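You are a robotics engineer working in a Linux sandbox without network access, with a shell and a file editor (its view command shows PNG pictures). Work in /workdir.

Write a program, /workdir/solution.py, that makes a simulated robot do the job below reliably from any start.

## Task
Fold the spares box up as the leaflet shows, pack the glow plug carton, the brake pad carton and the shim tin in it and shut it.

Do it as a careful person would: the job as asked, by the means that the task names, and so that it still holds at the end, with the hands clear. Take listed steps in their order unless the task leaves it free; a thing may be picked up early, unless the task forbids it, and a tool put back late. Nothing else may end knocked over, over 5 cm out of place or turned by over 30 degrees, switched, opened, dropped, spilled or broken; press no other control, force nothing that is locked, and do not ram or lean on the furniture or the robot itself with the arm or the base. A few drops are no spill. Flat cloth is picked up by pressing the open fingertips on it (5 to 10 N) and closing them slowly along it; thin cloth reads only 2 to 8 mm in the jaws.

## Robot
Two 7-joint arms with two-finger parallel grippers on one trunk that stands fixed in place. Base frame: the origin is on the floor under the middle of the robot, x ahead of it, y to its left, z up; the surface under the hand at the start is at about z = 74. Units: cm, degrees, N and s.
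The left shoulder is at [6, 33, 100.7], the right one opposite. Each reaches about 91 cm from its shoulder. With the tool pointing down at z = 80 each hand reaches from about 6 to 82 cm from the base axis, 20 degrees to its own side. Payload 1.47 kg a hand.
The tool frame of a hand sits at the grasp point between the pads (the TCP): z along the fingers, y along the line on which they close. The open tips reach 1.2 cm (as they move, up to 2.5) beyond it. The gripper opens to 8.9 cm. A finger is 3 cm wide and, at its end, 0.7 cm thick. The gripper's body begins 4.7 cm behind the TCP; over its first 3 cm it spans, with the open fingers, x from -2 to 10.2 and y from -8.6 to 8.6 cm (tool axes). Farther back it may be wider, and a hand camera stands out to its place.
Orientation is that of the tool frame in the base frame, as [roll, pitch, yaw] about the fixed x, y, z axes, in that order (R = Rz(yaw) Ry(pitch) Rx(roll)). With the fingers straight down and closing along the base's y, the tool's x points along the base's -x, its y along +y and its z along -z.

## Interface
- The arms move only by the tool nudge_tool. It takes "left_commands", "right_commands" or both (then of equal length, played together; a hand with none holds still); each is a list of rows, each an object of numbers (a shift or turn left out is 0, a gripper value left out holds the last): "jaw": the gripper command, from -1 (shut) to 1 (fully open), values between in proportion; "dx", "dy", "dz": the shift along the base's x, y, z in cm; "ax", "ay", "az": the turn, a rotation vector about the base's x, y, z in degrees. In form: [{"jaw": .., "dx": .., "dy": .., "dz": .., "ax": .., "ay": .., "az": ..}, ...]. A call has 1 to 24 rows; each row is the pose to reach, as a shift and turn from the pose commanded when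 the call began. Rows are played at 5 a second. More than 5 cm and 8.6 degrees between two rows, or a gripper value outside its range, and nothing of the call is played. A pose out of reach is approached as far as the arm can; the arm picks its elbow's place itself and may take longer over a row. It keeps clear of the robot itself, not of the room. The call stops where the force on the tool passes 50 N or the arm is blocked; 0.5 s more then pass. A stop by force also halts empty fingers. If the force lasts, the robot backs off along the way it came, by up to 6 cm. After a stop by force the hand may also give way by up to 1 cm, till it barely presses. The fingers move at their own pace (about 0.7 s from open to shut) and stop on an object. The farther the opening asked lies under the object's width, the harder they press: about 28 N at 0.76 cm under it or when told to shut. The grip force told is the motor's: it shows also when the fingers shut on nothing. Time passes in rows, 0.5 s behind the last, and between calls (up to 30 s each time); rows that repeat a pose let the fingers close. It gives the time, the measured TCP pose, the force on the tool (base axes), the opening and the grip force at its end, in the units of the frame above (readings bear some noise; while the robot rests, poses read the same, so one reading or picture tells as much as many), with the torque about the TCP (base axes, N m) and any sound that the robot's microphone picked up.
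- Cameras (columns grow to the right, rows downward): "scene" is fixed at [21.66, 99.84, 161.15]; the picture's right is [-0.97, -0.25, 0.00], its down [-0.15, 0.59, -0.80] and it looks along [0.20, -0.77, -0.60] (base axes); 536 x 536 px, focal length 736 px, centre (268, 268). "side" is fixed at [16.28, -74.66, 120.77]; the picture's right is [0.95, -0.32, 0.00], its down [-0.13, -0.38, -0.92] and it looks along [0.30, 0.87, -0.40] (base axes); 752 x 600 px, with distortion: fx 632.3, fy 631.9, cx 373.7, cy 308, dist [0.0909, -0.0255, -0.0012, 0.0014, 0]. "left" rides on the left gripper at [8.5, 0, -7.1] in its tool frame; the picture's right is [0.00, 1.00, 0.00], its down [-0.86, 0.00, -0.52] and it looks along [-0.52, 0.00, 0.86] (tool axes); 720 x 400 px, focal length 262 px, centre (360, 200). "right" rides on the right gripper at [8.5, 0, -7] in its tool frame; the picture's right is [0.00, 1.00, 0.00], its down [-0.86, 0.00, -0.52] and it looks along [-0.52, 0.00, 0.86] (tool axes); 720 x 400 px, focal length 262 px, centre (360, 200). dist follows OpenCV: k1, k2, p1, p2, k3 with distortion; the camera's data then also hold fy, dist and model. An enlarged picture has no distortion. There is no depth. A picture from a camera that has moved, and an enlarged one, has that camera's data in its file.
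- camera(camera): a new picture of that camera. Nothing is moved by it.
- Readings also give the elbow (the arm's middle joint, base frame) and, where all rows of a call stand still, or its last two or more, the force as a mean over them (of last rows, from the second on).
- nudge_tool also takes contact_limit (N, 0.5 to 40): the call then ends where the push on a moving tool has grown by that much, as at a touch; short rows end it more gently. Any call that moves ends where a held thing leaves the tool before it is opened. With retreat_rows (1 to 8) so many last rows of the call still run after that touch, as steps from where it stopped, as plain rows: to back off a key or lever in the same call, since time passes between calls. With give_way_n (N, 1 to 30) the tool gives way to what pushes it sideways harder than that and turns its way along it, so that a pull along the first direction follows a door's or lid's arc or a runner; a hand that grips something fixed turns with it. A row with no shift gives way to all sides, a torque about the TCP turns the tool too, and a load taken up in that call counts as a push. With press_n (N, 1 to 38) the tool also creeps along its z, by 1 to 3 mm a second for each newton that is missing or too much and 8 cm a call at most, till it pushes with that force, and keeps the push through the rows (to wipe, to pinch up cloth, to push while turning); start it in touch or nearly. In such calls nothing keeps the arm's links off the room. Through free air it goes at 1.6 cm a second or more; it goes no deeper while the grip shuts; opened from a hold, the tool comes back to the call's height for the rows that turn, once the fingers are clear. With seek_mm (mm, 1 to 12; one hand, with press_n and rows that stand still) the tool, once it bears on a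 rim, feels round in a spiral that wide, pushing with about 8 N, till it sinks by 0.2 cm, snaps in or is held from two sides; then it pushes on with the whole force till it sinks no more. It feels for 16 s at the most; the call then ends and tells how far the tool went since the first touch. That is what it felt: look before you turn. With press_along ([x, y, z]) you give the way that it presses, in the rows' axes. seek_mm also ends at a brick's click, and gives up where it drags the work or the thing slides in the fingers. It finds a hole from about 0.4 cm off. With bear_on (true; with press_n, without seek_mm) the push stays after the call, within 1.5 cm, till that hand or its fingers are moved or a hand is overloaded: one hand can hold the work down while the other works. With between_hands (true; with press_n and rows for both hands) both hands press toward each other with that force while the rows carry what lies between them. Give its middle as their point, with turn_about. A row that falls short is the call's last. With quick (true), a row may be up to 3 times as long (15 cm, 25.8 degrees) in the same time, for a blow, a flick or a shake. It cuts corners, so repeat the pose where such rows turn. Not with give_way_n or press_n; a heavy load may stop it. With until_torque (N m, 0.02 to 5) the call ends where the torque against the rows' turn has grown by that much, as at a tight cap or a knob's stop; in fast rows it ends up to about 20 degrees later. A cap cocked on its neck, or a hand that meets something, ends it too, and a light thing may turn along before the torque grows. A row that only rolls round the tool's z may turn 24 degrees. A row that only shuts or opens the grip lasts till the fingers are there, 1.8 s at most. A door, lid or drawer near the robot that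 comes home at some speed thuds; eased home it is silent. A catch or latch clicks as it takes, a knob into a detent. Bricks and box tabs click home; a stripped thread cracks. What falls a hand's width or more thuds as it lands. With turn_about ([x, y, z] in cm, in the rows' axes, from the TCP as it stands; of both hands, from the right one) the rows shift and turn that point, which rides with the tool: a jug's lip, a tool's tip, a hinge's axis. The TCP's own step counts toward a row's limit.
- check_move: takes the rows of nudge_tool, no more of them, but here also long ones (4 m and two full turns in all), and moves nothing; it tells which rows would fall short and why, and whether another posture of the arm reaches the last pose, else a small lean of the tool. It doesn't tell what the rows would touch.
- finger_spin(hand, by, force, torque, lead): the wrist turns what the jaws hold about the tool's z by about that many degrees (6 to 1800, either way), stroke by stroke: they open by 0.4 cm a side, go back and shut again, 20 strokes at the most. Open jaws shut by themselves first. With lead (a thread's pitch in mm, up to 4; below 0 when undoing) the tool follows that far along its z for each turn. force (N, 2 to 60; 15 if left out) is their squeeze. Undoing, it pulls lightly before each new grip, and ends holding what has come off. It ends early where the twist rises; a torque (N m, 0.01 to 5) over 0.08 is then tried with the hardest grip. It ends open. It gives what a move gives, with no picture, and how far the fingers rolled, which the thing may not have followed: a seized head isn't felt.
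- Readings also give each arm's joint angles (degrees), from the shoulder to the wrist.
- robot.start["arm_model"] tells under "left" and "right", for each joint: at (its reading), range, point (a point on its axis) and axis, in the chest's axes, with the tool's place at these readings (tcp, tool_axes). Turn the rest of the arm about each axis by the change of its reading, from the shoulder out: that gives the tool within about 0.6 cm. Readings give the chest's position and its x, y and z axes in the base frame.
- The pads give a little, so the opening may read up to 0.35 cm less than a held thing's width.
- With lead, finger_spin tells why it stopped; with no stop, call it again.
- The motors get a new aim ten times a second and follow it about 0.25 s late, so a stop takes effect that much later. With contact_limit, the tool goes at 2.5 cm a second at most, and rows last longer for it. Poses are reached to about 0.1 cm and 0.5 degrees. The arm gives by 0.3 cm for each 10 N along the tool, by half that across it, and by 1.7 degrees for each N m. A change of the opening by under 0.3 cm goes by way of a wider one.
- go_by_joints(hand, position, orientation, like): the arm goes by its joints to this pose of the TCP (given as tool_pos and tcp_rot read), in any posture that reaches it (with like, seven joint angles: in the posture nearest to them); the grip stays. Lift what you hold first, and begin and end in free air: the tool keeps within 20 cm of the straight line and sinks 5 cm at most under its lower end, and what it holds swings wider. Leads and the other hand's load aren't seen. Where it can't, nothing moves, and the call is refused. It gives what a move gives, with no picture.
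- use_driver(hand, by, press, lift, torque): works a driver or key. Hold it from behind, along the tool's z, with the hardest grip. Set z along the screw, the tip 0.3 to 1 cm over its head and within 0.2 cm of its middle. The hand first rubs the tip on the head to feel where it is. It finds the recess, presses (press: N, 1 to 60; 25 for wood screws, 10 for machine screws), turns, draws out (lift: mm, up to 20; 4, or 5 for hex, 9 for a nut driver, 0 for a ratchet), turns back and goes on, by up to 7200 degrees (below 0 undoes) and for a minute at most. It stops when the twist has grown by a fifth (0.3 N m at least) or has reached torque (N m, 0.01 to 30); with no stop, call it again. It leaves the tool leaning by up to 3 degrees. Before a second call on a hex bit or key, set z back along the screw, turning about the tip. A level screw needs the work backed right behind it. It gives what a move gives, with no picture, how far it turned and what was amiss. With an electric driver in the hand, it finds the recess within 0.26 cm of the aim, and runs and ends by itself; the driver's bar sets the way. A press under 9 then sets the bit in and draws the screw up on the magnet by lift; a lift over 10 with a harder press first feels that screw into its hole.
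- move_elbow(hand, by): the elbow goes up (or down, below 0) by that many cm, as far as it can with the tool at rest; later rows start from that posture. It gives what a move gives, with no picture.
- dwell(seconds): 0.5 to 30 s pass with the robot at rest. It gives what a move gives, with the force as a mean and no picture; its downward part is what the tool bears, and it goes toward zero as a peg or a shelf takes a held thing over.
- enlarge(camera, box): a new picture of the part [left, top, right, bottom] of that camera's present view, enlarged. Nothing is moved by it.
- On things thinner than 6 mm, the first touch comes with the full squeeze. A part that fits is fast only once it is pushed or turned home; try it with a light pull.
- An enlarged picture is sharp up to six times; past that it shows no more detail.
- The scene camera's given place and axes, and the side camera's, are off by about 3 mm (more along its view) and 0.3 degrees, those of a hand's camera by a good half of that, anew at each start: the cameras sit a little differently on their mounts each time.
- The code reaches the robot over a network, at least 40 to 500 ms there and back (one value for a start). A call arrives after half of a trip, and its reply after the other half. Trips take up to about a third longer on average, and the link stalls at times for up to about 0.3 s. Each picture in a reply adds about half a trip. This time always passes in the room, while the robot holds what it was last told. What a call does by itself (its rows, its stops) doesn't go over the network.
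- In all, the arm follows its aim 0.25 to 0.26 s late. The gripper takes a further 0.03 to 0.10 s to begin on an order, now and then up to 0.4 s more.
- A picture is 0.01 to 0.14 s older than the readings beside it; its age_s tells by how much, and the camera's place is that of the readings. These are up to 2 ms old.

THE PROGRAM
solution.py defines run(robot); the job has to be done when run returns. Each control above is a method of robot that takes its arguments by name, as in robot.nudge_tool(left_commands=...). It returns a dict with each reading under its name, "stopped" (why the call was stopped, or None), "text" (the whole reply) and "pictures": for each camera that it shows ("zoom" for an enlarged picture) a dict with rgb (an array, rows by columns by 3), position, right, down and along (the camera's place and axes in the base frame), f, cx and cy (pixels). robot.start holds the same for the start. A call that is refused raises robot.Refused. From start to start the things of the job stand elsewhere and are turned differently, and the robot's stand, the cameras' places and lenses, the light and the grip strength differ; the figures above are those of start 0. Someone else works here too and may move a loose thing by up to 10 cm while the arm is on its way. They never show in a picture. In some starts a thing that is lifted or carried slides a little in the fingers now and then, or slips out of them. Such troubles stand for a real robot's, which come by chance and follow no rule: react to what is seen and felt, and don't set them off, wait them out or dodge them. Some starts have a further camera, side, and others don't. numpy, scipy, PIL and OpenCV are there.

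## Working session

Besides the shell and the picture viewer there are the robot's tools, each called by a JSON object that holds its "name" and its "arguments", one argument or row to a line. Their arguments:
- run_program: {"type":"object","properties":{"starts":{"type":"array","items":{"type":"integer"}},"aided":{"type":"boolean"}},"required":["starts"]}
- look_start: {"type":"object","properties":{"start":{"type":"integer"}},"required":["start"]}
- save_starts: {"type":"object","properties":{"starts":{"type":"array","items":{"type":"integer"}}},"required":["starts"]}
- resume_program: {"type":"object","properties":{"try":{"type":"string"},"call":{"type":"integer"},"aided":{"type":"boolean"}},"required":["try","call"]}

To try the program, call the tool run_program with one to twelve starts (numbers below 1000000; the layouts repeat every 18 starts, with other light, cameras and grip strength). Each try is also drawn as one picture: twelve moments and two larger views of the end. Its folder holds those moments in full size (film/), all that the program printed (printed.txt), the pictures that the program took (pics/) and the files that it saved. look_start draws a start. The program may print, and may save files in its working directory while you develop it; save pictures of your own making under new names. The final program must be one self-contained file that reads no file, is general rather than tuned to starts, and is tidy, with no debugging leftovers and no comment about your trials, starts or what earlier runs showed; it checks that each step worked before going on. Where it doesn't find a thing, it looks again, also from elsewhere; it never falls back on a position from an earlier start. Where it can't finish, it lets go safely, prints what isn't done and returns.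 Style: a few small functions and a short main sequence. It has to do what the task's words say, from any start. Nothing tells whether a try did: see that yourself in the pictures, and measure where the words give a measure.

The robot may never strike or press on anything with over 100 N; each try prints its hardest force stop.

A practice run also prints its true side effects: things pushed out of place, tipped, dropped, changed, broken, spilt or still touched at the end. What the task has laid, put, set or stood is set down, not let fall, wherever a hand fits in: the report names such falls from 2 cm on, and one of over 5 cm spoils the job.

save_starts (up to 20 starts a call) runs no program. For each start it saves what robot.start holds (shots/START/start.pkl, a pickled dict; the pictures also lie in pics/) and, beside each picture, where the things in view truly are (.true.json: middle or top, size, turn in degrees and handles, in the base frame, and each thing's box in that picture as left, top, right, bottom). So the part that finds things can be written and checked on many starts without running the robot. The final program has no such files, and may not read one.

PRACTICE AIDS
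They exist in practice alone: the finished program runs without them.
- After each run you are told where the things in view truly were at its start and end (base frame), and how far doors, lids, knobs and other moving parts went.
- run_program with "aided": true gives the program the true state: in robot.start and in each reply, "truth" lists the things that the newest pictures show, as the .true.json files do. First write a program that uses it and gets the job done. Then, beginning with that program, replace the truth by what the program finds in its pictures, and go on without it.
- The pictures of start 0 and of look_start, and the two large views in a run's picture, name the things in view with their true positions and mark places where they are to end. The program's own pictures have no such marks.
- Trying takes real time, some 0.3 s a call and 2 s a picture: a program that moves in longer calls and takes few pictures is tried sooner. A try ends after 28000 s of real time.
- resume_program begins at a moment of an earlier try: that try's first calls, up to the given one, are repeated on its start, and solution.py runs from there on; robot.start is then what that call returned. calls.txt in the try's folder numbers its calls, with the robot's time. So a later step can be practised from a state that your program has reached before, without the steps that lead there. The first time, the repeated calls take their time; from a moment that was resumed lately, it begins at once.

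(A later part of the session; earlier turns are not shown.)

View /workdir/runs/074_start1081/film.png

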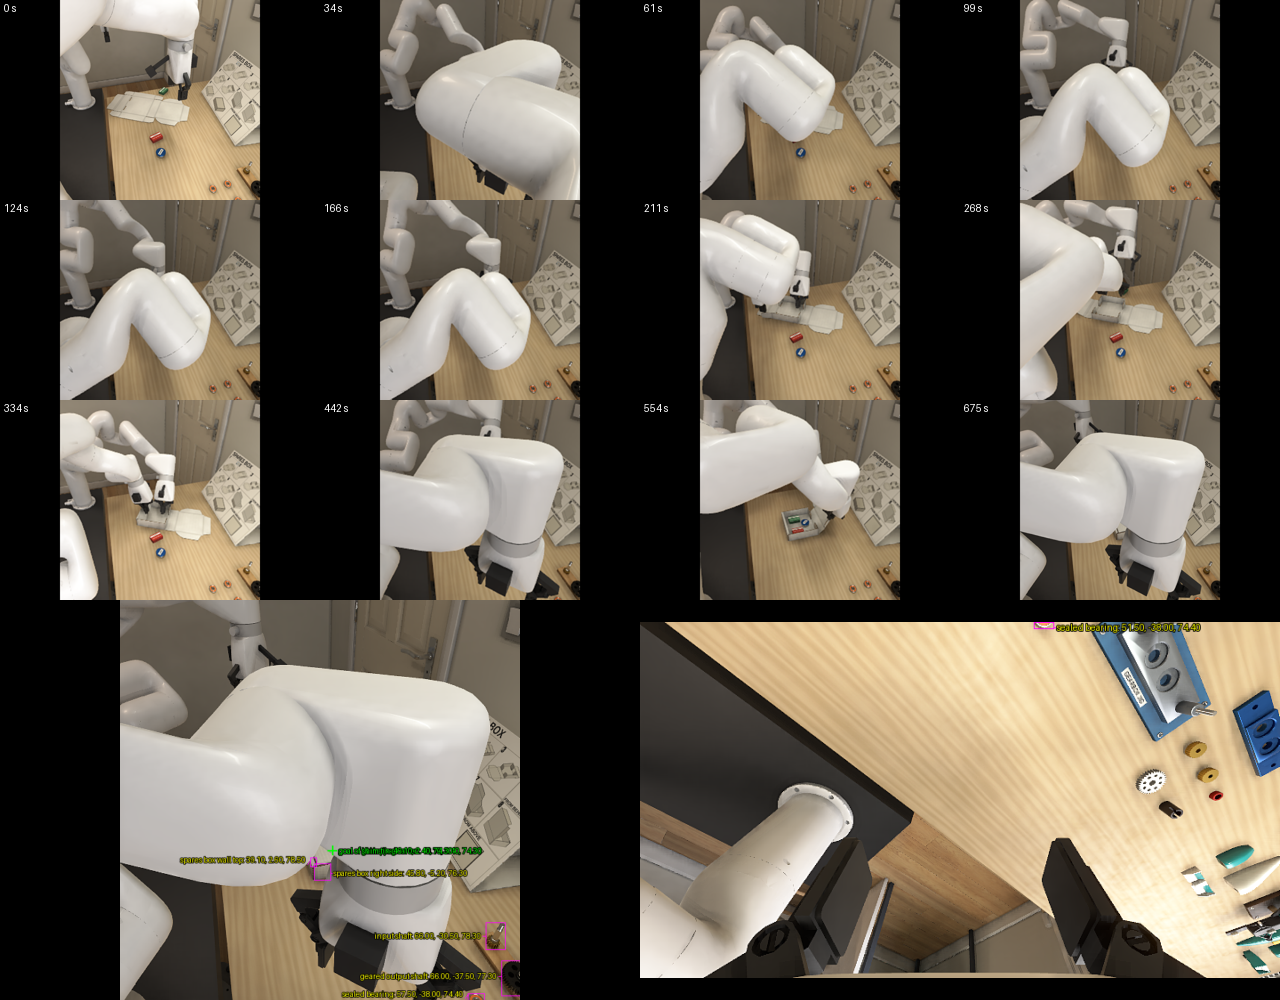

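```bash
cd /workdir; cat > tmp/ends.py <<'EOF'
import sys,glob
from PIL import Image, ImageDraw
ds=sorted(glob.glob(sys.argv[1])); M=Image.new('RGB',(4*360,((len(ds)+3)//4)*300))
for k,d in enumerate(ds):
    f=sorted(glob.glob(d+'/pics/*_left.png'))[-1]; im=Image.open(f).convert('RGB').crop((240,110,480,310)).resize((360,300),Image.LANCZOS)
    ImageDraw.Draw(im).text((4,4),d[5:],fill=(255,0,0)); M.paste(im,((k%4)*360,(k//4)*300))
M.save('tmp/a.png')
EOF
python3 tmp/ends.py 'runs/074_*'; cat runs/074_*/printed.txt | sort | uniq -c
```

```text
      1 Mishap: a place is out of reach
     12 The box is packed and shut.
```

View /workdir/tmp/a.png

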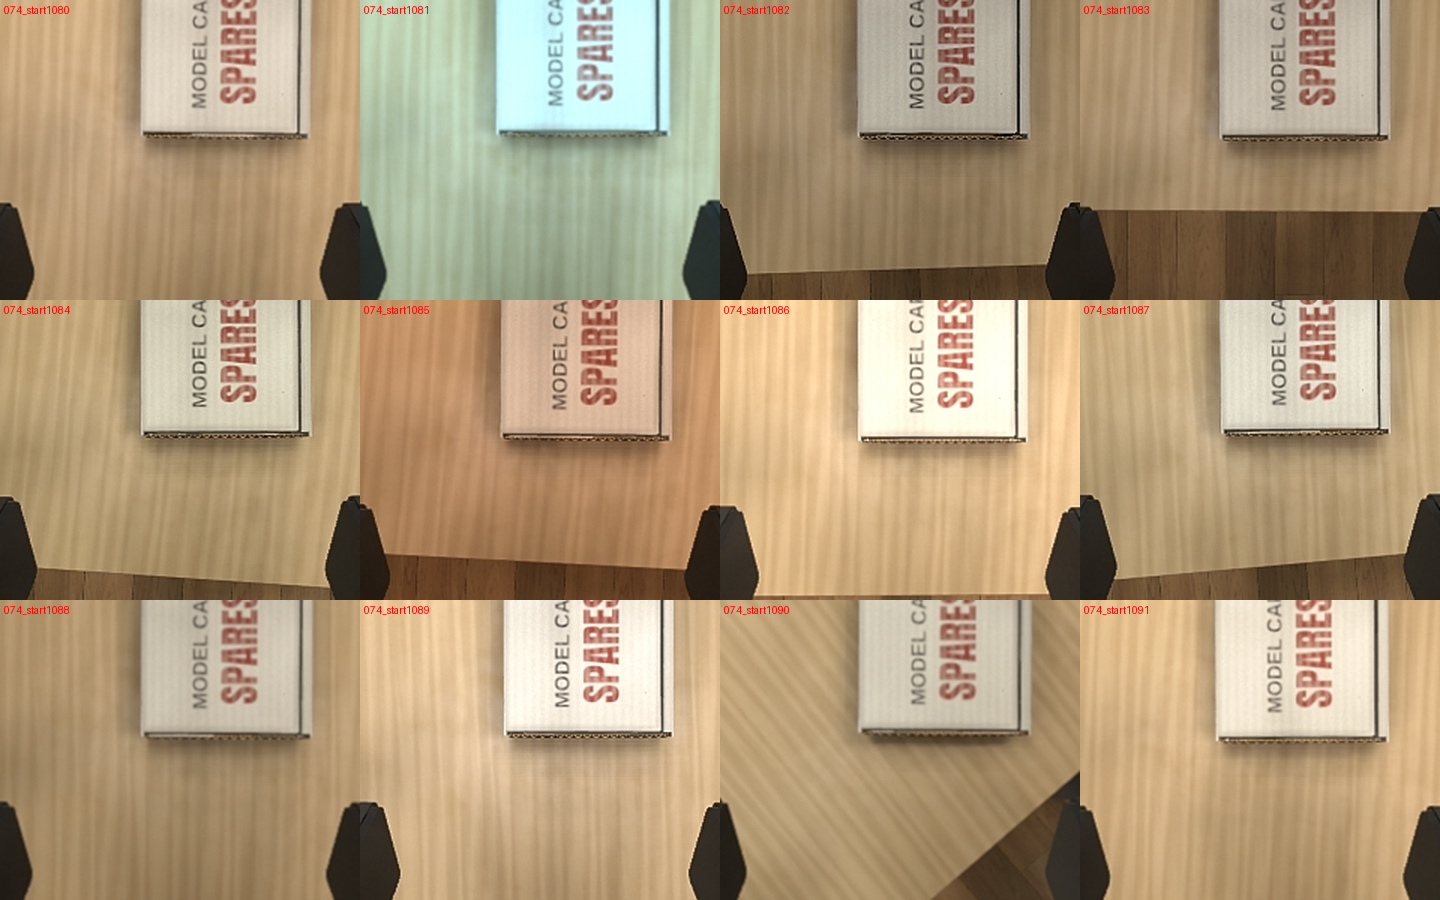

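```bash
cd /workdir; cat src/5_tray.py
```

```text
# ---------------------------------------------------------------- folding the tray

STANDS = 80
SIDE_FOLDS = {h: every({h + " side": range(0, 100, 10), h + " front ear": (0, 90), h + " back ear": (0, 90)}) for h in HANDS}
FRONT_FOLDS = [dict(zip(("front", "top", "inner", "left front ear", "right front ear"), angles)) for angles in
               ((0, 0, 0), (0, 2, 25), (25, 5, 25, 90, 90), (50, 5, 25, 90, 90), (52, 48, 28, 90, 90), (52, 40, 64, 90, 90),
                (70, 60, 70, 90, 90), (90, 90, 90, 90, 90))]
FINGER = np.array([(1.55, 0), (1.55, -0.65), (0.8, -1.3), (-0.8, -1.3), (-1.55, -0.65), (-1.55, 0)])


def clear_spot(box, h, shift=0):
    """The place along a side wall at which the finger has most room beside the blank, and that room."""
    rooms = {u: min(room_at(box.point((u, SIDE[h] * 13.5, 0)) + shift, box.spares), 2.2) for u in (2, 0.5, 3.5, -1, -2.5)}
    return max(rooms.items(), key=lambda item: item[1])


def roomier_shift(box):
    """How to shift the blank over free table, so that its front is off the robot and its sides are clear of the spares."""
    card = card_points(box.state)
    beyond = np.array([box.point((30.5, v, 0)) for v in range(-10, 11, 4)])

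    def in_the_way(shift):
        return max((pick(view.card, view.project(beyond + shift)[None]) > 0.5).sum() for view in box.views[:2])

    def cost(shift):
        wrist = box.point((-22, 0, 0)) + shift
        near = max(17.5 - wrist[0], 0) + max(22 - np.hypot(wrist[0] - 6, 33 - abs(wrist[1])), 0)
        tight = sum(2.2 - clear_spot(box, h, shift)[1] for h in HANDS)
        pushed = room_at(np.concatenate([card + k * shift for k in (0.3, 0.6, 1)]), box.spares) < min(room_at(card, box.spares), 1)
        blocked = in_the_way(shift) > in_the_way(0) or abs(box.state["y"] + shift[1]) > max(abs(box.state["y"]), 12)
        return near + 3 * tight + 9 * (pushed or blocked) + 0.4 * np.linalg.norm(shift) + 1.0 * shift.any()

    return min((np.array([dx, dy, 0.0]) for dx in np.arange(0, 10, 1.5) for dy in np.arange(-12, 13, 1.5)), key=cost)


def make_room(arms, box):
    """Slide the blank along with a fingertip, as long as it lies too near the robot or a spare."""
    for _ in range(3):
        shift, h = roomier_shift(box), OTHER[box.front_hand()]
        if not shift.any():
            return
        arms.travel({h: box.at((4.5, 0, 2.5), SIDE[h] * 90), OTHER[h]: park(box, OTHER[h])}, over=14)
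        arms.move(h, box.at((4.5, 0, 0), SIDE[h] * 90), contact_limit=4, step=0.4)
        arms.press(h, 8)
        arms.move(h, shifted(arms.pose[h], shift), step=0.8, press_n=8, press_along=[0, 0, -1])
        arms.lift_off(h)
        box.state.update(x=box.state["x"] + shift[0], y=box.state["y"] + shift[1])
        box.survey()
        track_spares(box)


def look_over_side(arms, box, h, *folds):
    arms.travel({h: box.lookout(h, 0, 6.5, 27)}, over=12)
    box.look(HANDS, *folds)


def release(arms, box):
    if box.holder:
        arms.lift_off(box.holder)
    box.holder = None


def hold_down(arms, box, h, u=None):
    """Pin the base to the table with this hand, at `u` or else across from the clear spot on the other side; gives that."""
    s, worker = SIDE[h], OTHER[h]
    release(arms, box)

    def holder(w):
        return box.at((spot - 1 if u is None else u, s * 2.6, w), s * 90, (0, s * 33))

    for _ in range(3):
        spot = clear_spot(box, worker)[0]
        arms.travel({h: holder(7), worker: box.lookout(worker, 0, 6.5, 27)}, over=11)
        moved = box.look()
        track_spares(box)
        if moved < 0.8:
            break
    spot = clear_spot(box, worker)[0]
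    arms.move(h, holder(2.3))
    arms.move(h, holder(0.3), contact_limit=4, step=0.4)
    arms.press(h, 19, bear_on=True)
    for _ in range(2):
        arms.press(h, 32, shifted(arms.pose[h], arms.force(h) * [0.04, 0.055, 0]), bear_on=True)
    if arms.force(h)[2] < 20 or box.look() > 1.2:
        raise Failed("the base is not held down")
    box.holder = h
    return spot


def lift_edge(arms, box, h, crease, out, length, yaw, angle, push, first):
    """Push on the cut edge of a flat panel and lift it by friction. True if the edge came along."""
    out, way = np.array(out, float), box.way(out)

    def beside(w):
        return box.at(crease + out * (length + 0.55) + UP * w, yaw, off=-0.65 * out)

    arms.travel({h: beside(2.5)})
    arms.move(h, beside(0.7))
    on_table = arms.move(h, beside(-0.4), contact_limit=4, step=0.2)
    arms.unsure.discard(h)
    arms.nudge(h, UP * -0.12)
    arms.move(h, shifted(arms.pose[h], -way * (0.55 + first / 30)), step=0.15)
    if not on_table:
        arms.nudge(h, UP * (0.08 - arms.tip_height(h)), step=0.15)
    for _ in range(4):
        missing = first - arms.force(h) @ way
        if missing > 1.5:
            arms.nudge(h, -way * min(0.6, missing / 16), step=0.15)
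    lag = arms.measured(h)[0] - arms.pose[h][:3]
    give = lag @ way
    start = shifted(arms.pose[h], way * give + UP * lag[2])

    def arc(a, load=1):
        sunk = load * give * np.interp(a, [0, 20], [1, push / first])
        return shifted(start, way * ((length - sunk) * cos(a) - length) + UP * (length - load * push * 0.028) * sin(a))

    arms.move(h, *[arc(a) for a in (0, 1, 2, 4, *np.linspace(6, angle, 15))])
    came = np.linalg.norm(arms.force(h)) > 0.35 * push
    free = shifted(arc(angle, 0), 0.3 * UP)
    arms.move(h, shifted(free, way * 0.6), shifted(free, way * (length * (1 - cos(angle)) + 1.2)), step=1)
    return came


def overfold_side(arms, box, h, u, angle):
    """Go under a side wall's raised edge and fold it far over, so that it springs back to upright."""
    s = SIDE[h]

    def at(x, w, lean=15):
        return box.at((u, s * (7.65 + x), w), s * 180, (0, s * lean), off=(0, -0.65 * s, 0))

    def arc(a):
        return at(3.5 * cos(a) + 0.15 * sin(a), 0.15 + 3.5 * sin(a) - 0.15 * cos(a), np.interp(a, [20, 60], [10, 15]))

    arms.move(h, at(5.2, 3.5, 10), at(5.2, 0.4, 10), at(4, 0.4, 10), *[arc(a) for a in np.linspace(20, angle, 12)], arc(angle))
    for _ in range(2):
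        if np.linalg.norm(arms.force(h)) < 25:
            arms.nudge(h, arc(angle)[:3] - arms.measured(h)[0])
    arms.wait(12)
    arms.move(h, *[at(3.5 * cos(a) + 0.4, 3.5 * sin(a) + 0.4) for a in np.arange(angle - 10, 80, -15)], at(2.2, 3.8), at(2.5, 7))


def raise_side(arms, box, h, u):
    s, side, angle = SIDE[h], h + " side", 150
    for _ in range(5):
        if box.state[side] > 12 or lift_edge(arms, box, h, (u, s * 7.65, 0), (0, s, 0), 4.35, s * 180, 48, 17, 17):
            arms.travel({h: box.at((u, s * 13.5, 3.5), s * 180)}, over=0 if box.state[side] <= 12 else 10)
            overfold_side(arms, box, h, u, angle)
            angle += 2
        look_over_side(arms, box, h, every({side: range(0, 100, 10), h + " front ear": (-8, -30), h + " back ear": (-8, -30)}))
        if box.state[side] > STANDS + 2:
            return
    raise Failed(f"the {side} does not stand")


def pinch_ear(arms, box, h, end, angle):
    """Sweep an ear round with one pad and pinch it against its side wall, so that it springs back to square."""
    s = SIDE[h]
    finger = FINGER * [1, s]

    def at(a, gap=None, w=1.4, clear=0):
        along, behind = np.array([end * cos(a), -s * sin(a)]), np.array([end * sin(a), s * cos(a)])
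        weight = np.exp(-4 * finger @ behind)
        touch = weight @ finger / weight.sum()
        pad = (6.8 * end, 7.65 * s) + along * (3.6 - touch @ along) + behind * (0.15 + clear - (finger @ behind).min())
        gap = 7.85 - s * pad[1] if gap is None else gap
        return box.at((pad[0], pad[1] + s * gap / 2, w), s * 180, gap=gap)

    arms.travel({h: at(-10, 0, 7, 1.2)}, over=9)
    sweep = [at(a, np.interp(a, [15, 75], [0, 5.5]), np.interp(a, [80, 115], [1, 1.4])) for a in np.linspace(-5, 115, 13)]
    arms.move(h, at(-10, 0, 1, 1.2), *sweep)
    arms.move(h, at(120, 4.6), at(125, 3.9), *[at(a) for a in np.linspace(130, angle, 4)])
    arms.wait(1)
    arms.move(h, at(130, 4), at(110, 5.5), at(95, 5.5), at(80, 5.5), at(75, 5.5, 7))


def fold_ears(arms, box, h):
    ears = {h + " back ear": 1, h + " front ear": -1}
    for angle in (163, 166, 168, None):
        out = [ear for ear in ears if box.state[ear] < 65]
        if not out:
            return
        if not angle or box.state[h + " side"] < STANDS:
            break
        for ear in out:
            pinch_ear(arms, box, h, ears[ear], angle)
        look_over_side(arms, box, h, *[every({ear: (-10, 10, 30, 50, 90)}) for ear in ears], every({h + " side": range(60, 100, 10)}))
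    raise Failed(f"the {h} ears do not stay in")


def stand_front(arms, box, h):
    """Go under the raised inner wall with the finger's narrow side and push the front wall upright."""
    def at(u, w, lean):
        return box.at((u, 0, w), SIDE[h] * 180, (-lean, 0), off=(1.55, 0, 0))

    arms.travel({h: at(-17.3, 4.5, 6)}, over=7)
    arms.move(h, at(-17.3, 0.45, 6))
    arms.move(h, at(-15, 0.45, 6), at(-13.3, 0.55, 8), at(-12.4, 0.6, 8), at(-11.6, 1.2, 10), at(-10.7, 1.9, 12),
              at(-9.3, 2.7, 12), at(-8, 3.2, 10), at(-6.9, 3.4, 8), step=0.4)
    arms.wait(5)
    arms.move(h, at(-9, 3.6, 10), at(-13, 5, 15))


def roll_front(arms, box, h):
    """Roll the inner wall over the ears and down into the tray."""
    def at(u, w):
        return box.at((u, 0, w), SIDE[h] * 90, (-15, 0), off=(0.65, 0, 0))

    arms.travel({h: at(-14, 5)}, over=0 if box.state["front"] < 25 else 12)
    arms.move(h, at(-10.5, 5.2), at(-7.5, 6.1), at(-6, 6.4), at(-4.6, 6.1), at(-3.3, 5), at(-3.1, 3.8), at(-3.3, 2.7), step=0.4)
    arms.wait(5)
    arms.move(h, at(-3.5, 5), at(-5, 7), at(-8, 8.5))


def pinch_front(arms, box, h):
    """Gather the front and inner walls between the jaws and close them. True if they have come together.

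    The inner pad goes past the inner wall's cut edge and pushes low down; if the tabs wedge on the base, it eases up.
    """
    def at(u, w, lean, gap):
        return box.at((u, SIDE[h] * 4, w), SIDE[h] * 90, (-lean, 0), gap, (-gap / 2, 0, 0))

    arms.travel({h: at(-11.5, 2.6, 22, 6)}, over=10)
    arms.move(h, at(-9.5, 2.9, 22, 6), at(-8.3, 3.5, 24, 6), at(-7.1, 3.9, 26, 6), at(-7.1, 3.9, 27, 4), at(-7.15, 3.4, 14, 3.6),
              at(-7.2, 2.5, 0, 3.4), step=0.4)
    arms.move(h, *[at(-7.2, 0.75, 0, gap) for gap in (3.4, 3.4, 3, 2.6, 2.2, 1.8, 1.4)], *[at(-7, 0.75, 0, 0.5)] * 4, step=0.4)
    if arms.width(h) > 1.2:
        arms.move(h, *[at(-7, 1.1, 0, 0.2)] * 5)
    return 0.8 < arms.width(h) < 1.2


def press_front(arms, box, h):
    """Press on the walls' top with the other hand, and work the jaws till the tabs find their slots and click home."""
    s, presser = SIDE[h], OTHER[h]

    def on_top(w):
        return box.at((-6.75, -s * 4.6, w), -s * 90, (0, -s * 42))

    arms.move(h, box.at((-6.8, s * 4, 1.3), s * 90, (0, s * 20), 1.05), step=0.5)
    arms.jaw(h, 0.7)
    release(arms, box)
    arms.travel({presser: on_top(8)}, over=9)
    arms.move(presser, on_top(5), contact_limit=4, step=0.3)
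    for force in (30, 15, 35):
        arms.press(presser, force, rows=10, bear_on=True)
        for gap in (0.2, 0.8, 0.4, 0.95):
            if not arms.clicks:
                arms.jaw(h, gap)
        if arms.clicks:
            arms.jaw(h, 1.5)
            arms.press(presser, 30, rows=8)
            break
    arms.lift_off(presser)
    arms.travel({presser: box.lookout(presser, 4, 14, 32)}, over=12)


def lock_front(arms, box, h):
    """Do what the front wall still needs, till it is seen to stand and its tabs have been heard to click home."""
    for _ in range(9):
        if not box.holder:
            hold_down(arms, box, OTHER[h], 3.4)
        if box.state["front"] < 25 and box.state["inner"] < 10:
            lift_edge(arms, box, h, (-11.8, 0, 0), (-1, 0, 0), 4.47, SIDE[h] * 90, 70, 19, 10)
        else:
            if box.state["front"] < 25:
                stand_front(arms, box, h)
            if box.state["top"] < 35:
                roll_front(arms, box, h)
            if pinch_front(arms, box, h):
                press_front(arms, box, h)
            arms.jaw(h, 3.2 if arms.clicks else 7.5)
            arms.lift_off(h, 8)
        arms.travel({h: box.lookout(h, -8, 6.5, 27)}, over=12)
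        box.look(HANDS, FRONT_FOLDS)
        if box.state["front"] > 82 and arms.clicks:
            box.state.update({name: 90 for name in PANELS if name not in LID_PANELS})
            box.folded_at = dict(box.state)
            return
    raise Failed("the front wall is not locked")


def fold_tray(arms, box):
    """Side walls up, ears in, front wall up, over and locked. One hand always pins the base."""
    if box.folded_at:
        return
    make_room(arms, box)
    front = box.front_hand()
    for h in (front, OTHER[front]):
        if box.state[h + " side"] < STANDS:
            raise_side(arms, box, h, hold_down(arms, box, OTHER[h]))
    if min(box.state[f"{OTHER[front]} {end} ear"] for end in ("front", "back")) < 65:
        if box.holder != front:
            hold_down(arms, box, front, 1)
        fold_ears(arms, box, OTHER[front])
    hold_down(arms, box, OTHER[front], 3.4)
    fold_ears(arms, box, front)
    lock_front(arms, box, front)
    release(arms, box)
```

```bash
cd /workdir; cat src/7_pack.py; cat src/2_vision.py
```

```text
# ---------------------------------------------------------------- the spares
# A spare's place is (x, y, turn of its long side).

SPARES = {"glow plug carton": (5.2, 3.2), "brake pad carton": (5.6, 3.6), "shim tin": (4.1, 4.1)}
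HUES = {"glow plug carton": (0, 22, 0.12), "brake pad carton": (-150, 28, 0.09), "shim tin": (137, 28, 0.2)}
SLOTS = {"glow plug carton": ((-1.5, -4), (-2.4, -3.3)), "brake pad carton": ((-1.3, 4), (-2.3, 3.3)), "shim tin": ((3.2, 0),)}
HEIGHT = 1.8
OVER_WALL = 5.25


def painted(view, name):
    """The pixels that have this spare's colour."""
    hue, spread, least = HUES[name]
    colour = view.hue - view.grey
    strength = colour @ np.array([cos(hue), sin(hue)], np.float32)
    return ((strength > least) & (strength > cos(spread) * np.linalg.norm(colour, axis=2)) & (view.rgb.max(2) > 35)).astype(np.uint8)


def footprint(name, place):
    """Points round the foot of a spare."""
    if name == "shim tin":
        outline = [(cos(a), sin(a), 0) for a in range(0, 360, 20)]
    else:
        outline = [(x, y, 0) for x in (-1, -0.5, 0, 0.5, 1) for y in (-1, 0, 1) if 1 in (abs(x), abs(y))]
    return np.multiply(outline, (*SPARES[name], 0)) / 2 @ spin(UP * place[2]).T + (place[0], place[1], TABLE)


def room_at(points, spares):
    """How near these points come to these spares, seen from above; below zero if they lie over one."""
    room = 99
    for name, place in spares.items():
        off = abs((np.atleast_2d(points)[:, :2] - place[:2]) @ spin(UP * place[2])[:2, :2])
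        corner = SPARES[name][0] / 2 if name == "shim tin" else 0
        off += corner - np.divide(SPARES[name], 2)
        room = min(room, (np.linalg.norm(np.maximum(off, 0), axis=1) + np.minimum(off.max(1), 0)).min() - corner)
    return room


def patches(view, name):
    """The rough places of the patches that have this spare's colour and size."""
    mask = cv2.morphologyEx(painted(view, name), cv2.MORPH_OPEN, np.ones((2, 2)))
    size = int(1.3 * view.f / (view.eye[2] - TABLE))
    for contour in cv2.findContours(cv2.morphologyEx(mask, cv2.MORPH_CLOSE, np.ones((size, size))), cv2.RETR_EXTERNAL,
                                    cv2.CHAIN_APPROX_NONE)[0]:
        flat = view.on_level(contour[:, 0], TABLE + 1.3)[:, :2].astype(np.float32)
        middle, sides, turn = cv2.minAreaRect(flat)
        if 4.5 < cv2.contourArea(cv2.convexHull(flat)) < 45 and 1.5 < min(sides) and max(sides) < 9.5:
            yield np.array([*middle, turn if sides[0] > sides[1] else turn + 90])


def fit_spare(view, name, place):
    """Fit the spare's shape to what differs from the ground around it. Also gives the share of it that is in sight."""
    def shape(place, grow=0):
        foot = footprint(name, place)
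        foot += grow * unit(foot - foot.mean(0))
        hull = cv2.convexHull(view.project(np.r_[foot, foot + HEIGHT * UP]).astype(np.float32))
        mask = cv2.fillConvexPoly(np.zeros(view.tint.shape, np.uint8), np.round(hull * 16).astype(np.int32), 1, cv2.LINE_8, 4)
        return mask > 0, cv2.contourArea(hull)

    def climb(place):
        for size in (0.6, 0.3, 0.15, 0.07):
            steps = np.r_[np.zeros((1, 3)), np.diag([size, size, 20 * size]), -np.diag([size, size, 20 * size])]
            for _ in range(3):
                place = max(place + steps, key=cover)
        return place

    def cover(place):
        return score[shape(place)[0]].sum()

    ring = shape(place, 2.5)[0] & ~shape(place, 1)[0] & (view.clear > 0)
    ground = np.median(view.hue[ring], axis=0) if ring.any() else view.grey
    score = np.clip(np.linalg.norm(view.hue - ground, axis=2) / 0.06 - 2, -1, 0.5) * view.clear * (view.lit > 0)
    for other in SPARES:
        score[painted(view, other) > 0] = 1 if other == name else -1
    place = max((climb(place + (0, 0, turn)) for turn in ((0,) if name == "shim tin" else (0, 60, 120))), key=cover)
    mask, area = shape(place)
    return place, (score[mask] > 0).sum() / area


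def spot_spare(views, name, near, within):
    """The spare's place, from the view that shows it best; None if none shows it within that distance of `near`."""
    seen = [(np.hypot(*(place - near)[:2]), place, view) for view in views for place in patches(view, name)]
    nearest_off = min((off for off, _, _ in seen), default=99)
    fits = [(*fit_spare(view, name, place), view) for off, place, view in seen if off < min(within, nearest_off + 4)]
    best = max(fits, key=lambda f: min(f[1], 0.85) - np.linalg.norm(f[2].eye - (*f[0][:2], TABLE)) / 200, default=(None, 0))
    return best[0] if best[1] > 0.3 else None


def track_spares(box):
    """Note where the box's last pictures show the spares."""
    for name in SPARES:
        place = spot_spare(box.views, name, box.point((0, 0, 0)), 42)
        if place is not None:
            box.spares[name] = place


def search_spare(arms, box, name):
    """Look for a spare with the scene camera, and from above the table all round the box."""
    for u, v in itertools.product((0, -14, 14), (-20, 20)):
        h = "left" if v > 0 else "right"
        arms.travel({h: box.lookout(h, u, abs(v), 36, 180 if u > 0 else 90), OTHER[h]: park(box, OTHER[h])}, over=24)
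        place = spot_spare([box.view(h), box.view("scene")], name, box.point((0, 0, 0)), 42)
        if place is not None:
            box.spares[name] = place
            return
    raise Failed(f"the {name} was not found")


# ---------------------------------------------------------------- packing

def packed(box, place):
    u, v, _ = box.local(np.array([*place[:2], TABLE]))
    return abs(u) < 5.5 and abs(v) < 6.3


def park(box, h):
    y = SIDE[h] * max(40, SIDE[h] * box.state["y"] + 28)
    return np.array([35, y, TABLE + 28, 135 * SIDE[h], 0, 0, OPEN])


def grasp_pose(place, height, yaw, gap, lean):
    """The hand `height` above where its shut fingers just clear the table at this place, leaning about their line of closing."""
    tilt = spin(UP * yaw) @ (0, lean, 0)
    tip = np.array([*place[:2], TABLE + height + 1.55 * abs(sin(lean))])
    return np.array([*(tip + spin(tilt) @ UP * 2.65), yaw, *tilt[:2], gap])


def crowding(box, h, poses):
    """A cost for how near these hand poses come to the box, the other spares and the end of the arm's reach."""
    card = np.pad(card_points(box.state), ((0, 0), (0, 1)))
    hand = np.concatenate([balls(pose) for pose in poses])
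    low = hand[hand[:, 2] - hand[:, 3] < TABLE + HEIGHT + 0.6]
    room = min(room_between(hand, card), room_at(low, box.spares) - 0.7 if len(low) else 9)
    return 9 * max(0.8 - room, 0) + 3 * max(max(stretch(h, pose) for pose in poses) - 67, 0)


def plan_grasp(box, name, place, hands):
    """The way to take a spare with most room and least lean: its crowding, the hand, the side across, the yaw and the lean."""
    def plan(h, k, yaw, lean):
        poses = [grasp_pose(place, height, yaw, SPARES[name][k] + 2.2, lean) for height in (0, 4, 8, 12)]
        return crowding(box, h, poses), h, k, yaw, lean

    def cost(crowded, h, k, yaw, lean):
        across = SIDE[h] * box.local(np.array([*place[:2], TABLE]))[1] < 0
        return crowded + 6 * across + abs(lean) / 5 + k + abs(yaw - 110 * SIDE[h]) / 100

    turns = [(0, a) for a in range(0, 180, 15)] if name == "shim tin" else [(0, place[2] + 90), (1, place[2])]
    yaws = [(h, k, nearest(yaw + flip, 150 * SIDE[h])) for h in hands for k, yaw in turns for flip in (0, 180)]
    return min((plan(h, k, yaw, lean) for h, k, yaw in yaws if 20 < SIDE[h] * yaw < 270 for lean in range(-24, 25, 8)),
               key=lambda plan: cost(*plan))


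def slide_off(arms, box, place):
    """Slide the box away from a spare at this place, within the part of the table on which the blank lay. True if it did."""
    loose = {**{name: other for name, other in box.spares.items() if not packed(box, other)}, **place}

    def cost(there):
        cards = [card_points(state) for state in on_the_way(box, there, 5)]
        rooms = [room_at(card[card[:, 2] < TABLE + HEIGHT + 0.5], loose) for card in cards]
        far = np.hypot(there["x"] - box.state["x"], there["y"] - box.state["y"])
        return 9 * (min(rooms) < min(rooms[0], 0.5)) - min(room_at(cards[-1], place), 6) + max(33 - there["x"], 0) / 2 + far / 8

    shifts = [spin(UP * box.folded_at["turn"]) @ (u, v, 0) for u in range(-8, 5, 2) for v in (-5, -2.5, 0, 2.5, 5)]
    there = min(({"x": box.folded_at["x"] + dx, "y": box.folded_at["y"] + dy} for dx, dy, _ in shifts), key=cost)
    better = cost(there) < cost(box.state) - 1
    if better:
        slide_box(arms, box, there)
    return better


def plan_carry(box, h, name, k, lean):
    """The poses that take a held spare over the wall to a free place in the tray, and the one that sets it down there."""
    start, width, turn = box.arms.pose[h], SPARES[name][k], box.state["turn"]

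    def over(u, v, height, gap=width):
        return grasp_pose(box.point((u, v, 0)), height, turn + 90 * SIDE[h], gap, lean)

    def slot_cost(slot):
        foot = footprint(name, (*box.point((*slot, 0))[:2], turn + 90 * k))
        room = min(room_at(foot, box.spares), *(6.3 - abs(box.local(foot)[:, :2]).max(0)))
        fingers = crowding(box, h, [over(*slot, 1.5, width + 0.9)])
        return 20 * max(0.3 - room, 0) + fingers / 3 + np.hypot(*np.subtract(slot, SLOTS[name][k]))

    def way_cost(way):
        poses = [pose for a, b in zip(way, way[1:]) for pose in np.linspace(a, b, 7)]
        return crowding(box, h, poses) + np.linalg.norm(np.diff(np.array(way)[:, :3], axis=0), axis=1).sum() / 20

    u, v = min([SLOTS[name][k], *itertools.product(np.arange(-3.5, 4.6), np.arange(-4.5, 4.6))], key=slot_cost)
    lifted = shifted(start, UP * OVER_WALL, width)
    u0, v0, _ = box.local(start[:3])
    ways = [[lifted, over(u, v, OVER_WALL)]]
    for out in (0, 4, 8):
        aside = np.sign(v0) * out
        ways.append([lifted, shifted(lifted, box.way((0, aside, 0))), shifted(lifted, box.way((min(u, u0) - u0, aside, 0))),
                     over(u, v, OVER_WALL)])
    return [shifted(pose, gap=0) for pose in (*min(ways, key=way_cost), over(u, v, -0.4))]


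def pack_spare(arms, box, name):
    """Take one spare from the table and set it down in the tray. Its place is unknown till it is seen again."""
    place, hands = box.spares.pop(name), HANDS
    for _ in range(4):
        crowded, h, k, yaw, lean = plan_grasp(box, name, place, hands)
        if (crowded > 1 or room_at(card_points(box.state), {name: place}) < 1) and slide_off(arms, box, {name: place}):
            return
        if hands == HANDS:
            arms.travel({OTHER[h]: park(box, OTHER[h])}, over=24)
        width, before, hands = SPARES[name][k], place, [h]
        arms.travel({h: grasp_pose(place, 5.5, yaw, width + 2.2, lean)}, over=24)
        seen = spot_spare([box.view(h)], name, before, 14)
        place = before if seen is None else seen
        if packed(box, place):
            return
        if np.hypot(*(place - before)[:2]) < 1.5:
            break
    yaw = yaw if name == "shim tin" else nearest(place[2] + 90 - 90 * k, yaw, 180)
    arms.move(h, grasp_pose(place, 2, yaw, width + 2.2, lean))
    if not arms.move(h, grasp_pose(place, 0, yaw, width + 2.2, lean), contact_limit=6, step=0.5):
        if abs(arms.jaw(h, 0) - width) < 0.5:
            *way, down = plan_carry(box, h, name, k, lean)
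            if not arms.move(h, *way, step=2.5, carrying=True) and arms.width(h) > width - 1:
                arms.move(h, down, contact_limit=4, step=0.5, carrying=True)
        arms.jaw(h, min(arms.width(h) + 0.9, OPEN))
    arms.lift_off(h, 8)


def pack(arms, box):
    """Pack one spare after the other, till all three have been seen in the tray."""
    for _ in range(10):
        track_spares(box)
        todo = [name for name in SPARES if name not in box.spares or not packed(box, box.spares[name])]
        if not todo:
            return
        if todo[0] not in box.spares:
            search_spare(arms, box, todo[0])
        if not packed(box, box.spares[todo[0]]):
            pack_spare(arms, box, todo[0])
        box.survey(LID_FOLDS)
    raise Failed("not all is packed")

# ---------------------------------------------------------------- seeing

class View:
    """One picture with its camera.

    `fix` (shift, turn) corrects how the camera sits on its mount, `grey` is the hue that it gives the card,
    and `spheres` cover what of the robot may hide the table.
    """

    def __init__(self, picture, fix, grey, spheres=()):
        self.rgb = cv2.GaussianBlur(picture["rgb"].astype(np.float32), (0, 0), 0.7)
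        self.eye = np.array(picture["position"], float)
        self.axes = np.array([picture[k] for k in ("right", "down", "along")], float)
        self.f, self.centre = picture["f"], np.array([picture["cx"], picture["cy"]]) - 0.5
        self.fix, self.grey = fix, grey
        self.hue = np.log((self.rgb[..., ::2] + 6) / (self.rgb[..., 1:2] + 6))
        self.tint = self.hue[..., 1] - self.hue[..., 0]
        self.lit = np.clip((self.rgb.max(2) / np.percentile(self.rgb.max(2), 85) - 0.33) / 0.05, -1, 1)
        fingers = (self.lit < 0) & (np.arange(len(self.lit))[:, None] > 0.55 * len(self.lit))
        hidden = cv2.dilate(cv2.morphologyEx(fingers.astype(np.uint8), cv2.MORPH_OPEN, np.ones((9, 9))), np.ones((9, 9)))
        for *middle, radius in spheres:
            shell = np.array(middle) + radius * unit(np.array(list(itertools.product((-1.0, -0.4, 0.4, 1.0), repeat=3))))
            shell = shell[(shell - self.eye) @ self.axes[2] > 1]
            if len(shell) > 2:
                cv2.fillConvexPoly(hidden, cv2.convexHull(self.project(shell).astype(np.int32)), 1)
        self.clear = 1 - hidden.astype(np.float32)
        self.tell_card()

    def tell_card(self):
        """Set `white` (zero on wood, the card's brightness on card) and `card` (-1 wood or dark, 1 card, 0 hidden)."""
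        level = float(self.grey[1] - self.grey[0])
        self.white = self.rgb[..., 2] - float(np.exp(level - 0.4)) * self.rgb[..., 0]
        self.card = np.clip((self.tint - level + 0.2) / 0.1, -1, self.lit) * self.clear

    def learn_grey(self, state):
        inside = (self.shape(panel_frames(state)) > 0) & (self.clear * self.lit > 0)
        if inside.sum() > 500:
            self.grey[:] = np.median(self.hue[inside & (self.tint >= np.percentile(self.tint[inside], 25))], axis=0)
        self.tell_card()

    def project(self, points):
        p = (points - self.eye) @ (spin(self.fix[3:]) @ self.axes).T + self.fix[:3]
        return self.centre + self.f * p[..., :2] / np.maximum(p[..., 2:], 0.5)

    def on_level(self, pixels, z):
        """Where the rays through these pixels meet the level z."""
        axes = spin(self.fix[3:]) @ self.axes
        eye = self.eye - self.fix[:3] @ axes
        ray = np.c_[(pixels - self.centre) / self.f, np.ones(len(pixels))] @ axes
        return eye + ray * (z - eye[2]) / np.minimum(ray[:, 2:], -1e-3)

    def fill(self, polygons):
        mask = np.zeros(self.tint.shape, np.uint8)
        for polygon in polygons:
            cv2.fillPoly(mask, [np.round(self.project(polygon) * 16).astype(np.int32)], 1, shift=4)
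        return mask

    def shape(self, frames):
        """The pixels that the box covers."""
        faces = [(outline + 0.15 * np.sign((self.eye - R @ outline[0] - t) @ R[:, 2]) * UP) @ R.T + t
                 for (_, _, outline), R, t in zip(PANELS.values(), *frames)]
        return cv2.morphologyEx(self.fill(faces), cv2.MORPH_CLOSE, np.ones((5, 5)))

    def rim(self, frames):
        """The edge samples on the box's outline in this picture: numbers, pixels and outward normals."""
        point, out = edge_points(frames, self.eye, slice(None))
        pixel = self.project(point)
        along = unit(self.project(point + 0.1 * np.cross(out, frames[0][EDGE_PANEL][:, :, 2])) - pixel)
        normal = along[:, ::-1] * [1, -1]
        normal *= np.sign(((self.project(point + 0.1 * out) - pixel) * normal).sum(1, keepdims=True))
        gap = np.maximum(0.45 * self.f / np.linalg.norm(point - self.eye, axis=1, keepdims=True), 4)
        shape = self.shape(frames).astype(np.float32)
        cover = pick(shape, pixel[:, None] + normal[:, None] * np.stack([gap * 0 - 3, gap * 0 + 2, gap], 1))
        which = np.flatnonzero((cover[:, 0] > 0.9) & (cover[:, 1:].max(1) < 0.1))
        return which, pixel[which], normal[which]


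def pick(image, pixels):
    """Image values at a two-dimensional array of pixel places; zero outside the image."""
    if pixels.size == 0:
        return np.zeros(pixels.shape[:2], np.float32)
    return cv2.remap(image, pixels.astype(np.float32), None, cv2.INTER_LINEAR)


def find_edges(view, frames, reach):
    """Match the box's outline to card edges up to `reach` cm off it. Also gives the samples that are in sight."""
    which, pixel, normal = view.rim(frames)
    span = int(max(3, reach * view.f / np.linalg.norm(frames[1][0] - view.eye)))
    line = pixel[:, None] + normal[:, None] * np.arange(-span - 3, span + 4)[None, :, None]
    white, card, clear = (pick(image, line) for image in (view.white, view.card, view.clear))
    step = white[:, 2:-4] - white[:, 4:-2]
    good = (card[:, :-6] > 0) & (white[:, 6:] < 0.45 * white[:, :-6]) & (np.minimum(clear[:, :-6], clear[:, 6:]) > 0.9)
    best = np.argmax(step * good * (1 - 0.5 * np.abs(np.linspace(-1, 1, 2 * span + 1))), axis=1)
    rows = np.arange(len(which))
    near = np.clip(best[:, None] + np.arange(-2, 3), 0, 2 * span)
    weight = np.maximum(step[rows[:, None], near], 1e-3) ** 2
    edge = pixel + normal * ((near * weight).sum(1) / weight.sum(1) - span)[:, None]
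    found = good[rows, best]
    return which[found], edge[found], normal[found], which[clear[:, span:span + 7].min(1) > 0.9]


def fit(views, state, free, reaches=(1.2, 0.6, 0.3), fixes=()):
    """Fit the values in `free` (name: how unsure it is), and the cameras' `fixes`, to the outlines in the views."""
    start = np.array([state[k] for k in free] + [0.0] * 6 * len(fixes))
    spread = np.array([*free.values()] + [0.2] * 6 * len(fixes))
    x = np.concatenate([start[:len(free)], *fixes])

    def frames_at(x):
        for fix, value in zip(fixes, x[len(free):].reshape(-1, 6)):
            fix[:] = value
        return panel_frames({**state, **dict(zip(free, x))})

    def residuals(x):
        frames = frames_at(x)
        misses = np.concatenate([((v.project(edge_points(frames, v.eye, which)[0]) - edge) * normal).sum(1)
                                 for v, (which, edge, normal, _) in zip(views, matches)])
        return np.r_[np.sign(misses) * np.sqrt(np.log1p((misses / soft) ** 2)) * soft, (x - start) / spread]

    for reach in reaches:
        frames, soft = frames_at(x), 4 * reach
        matches = [find_edges(view, frames, reach) for view in views]
        x = least_squares(residuals, x, x_scale=spread, max_nfev=12).x
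    frames_at(x)
    return {**state, **dict(zip(free, x))}


def agreement(views, state, panels=PANELS):
    """The share of these panels' outline that lies on card edges, of what is in sight."""
    frames, wanted = panel_frames(state), np.isin(list(PANELS), list(panels))[EDGE_PANEL]
    matches = [find_edges(view, frames, 0.25) for view in views]
    return sum(wanted[m[0]].sum() for m in matches) / max(sum(wanted[m[3]].sum() for m in matches), 12)


def search_place(views, state, shift, turn):
    """The best match of the box's outline within `shift` cm and `turn` degrees, on a coarse grid."""
    frames, middle = panel_frames(state), np.array([state["x"], state["y"], 0])
    steps = np.arange(-shift, shift + 0.1, 1.25)
    shifts = np.array([(dx, dy, 0) for dx in steps for dy in steps], np.float32)
    turns = np.arange(-turn, turn + 0.1, 3.0)
    score = np.zeros((len(turns), len(shifts)))
    for view in views:
        centred = copy.copy(view)
        centred.centre = 2 * view.centre - view.project(frames[1][0])
        point, out = edge_points(frames, view.eye, centred.rim(frames)[0][::3])
        for k, angle in enumerate(turns):
            inner, outer = (view.project((point + way * out - middle) @ spin(UP * angle).T + middle + shifts[:, None])
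                            for way in (-0.9, 0.9))
            contrast = np.clip(pick(view.tint, inner) - pick(view.tint, outer), -0.3, 0.3)
            score[k] += (contrast * pick(view.clear, inner) * pick(view.clear, outer)).sum(1)
    k, i = np.unravel_index(score.argmax(), score.shape)
    return {**state, "x": state["x"] + shifts[i, 0], "y": state["y"] + shifts[i, 1], "turn": state["turn"] + turns[k]}


def every(angles):
    """All combinations of these creases' angles."""
    return [dict(zip(angles, choice)) for choice in itertools.product(*angles.values())]


def search_folds(views, state, choices):
    """Of these choices of fold angles, the one that covers most card and least wood."""
    def score(trial):
        frames = panel_frames(trial)
        return sum((view.card * view.shape(frames)).sum() * ((view.eye[2] - TABLE) / view.f) ** 2 for view in views)

    return max(({**state, **choice} for choice in choices), key=score)
```

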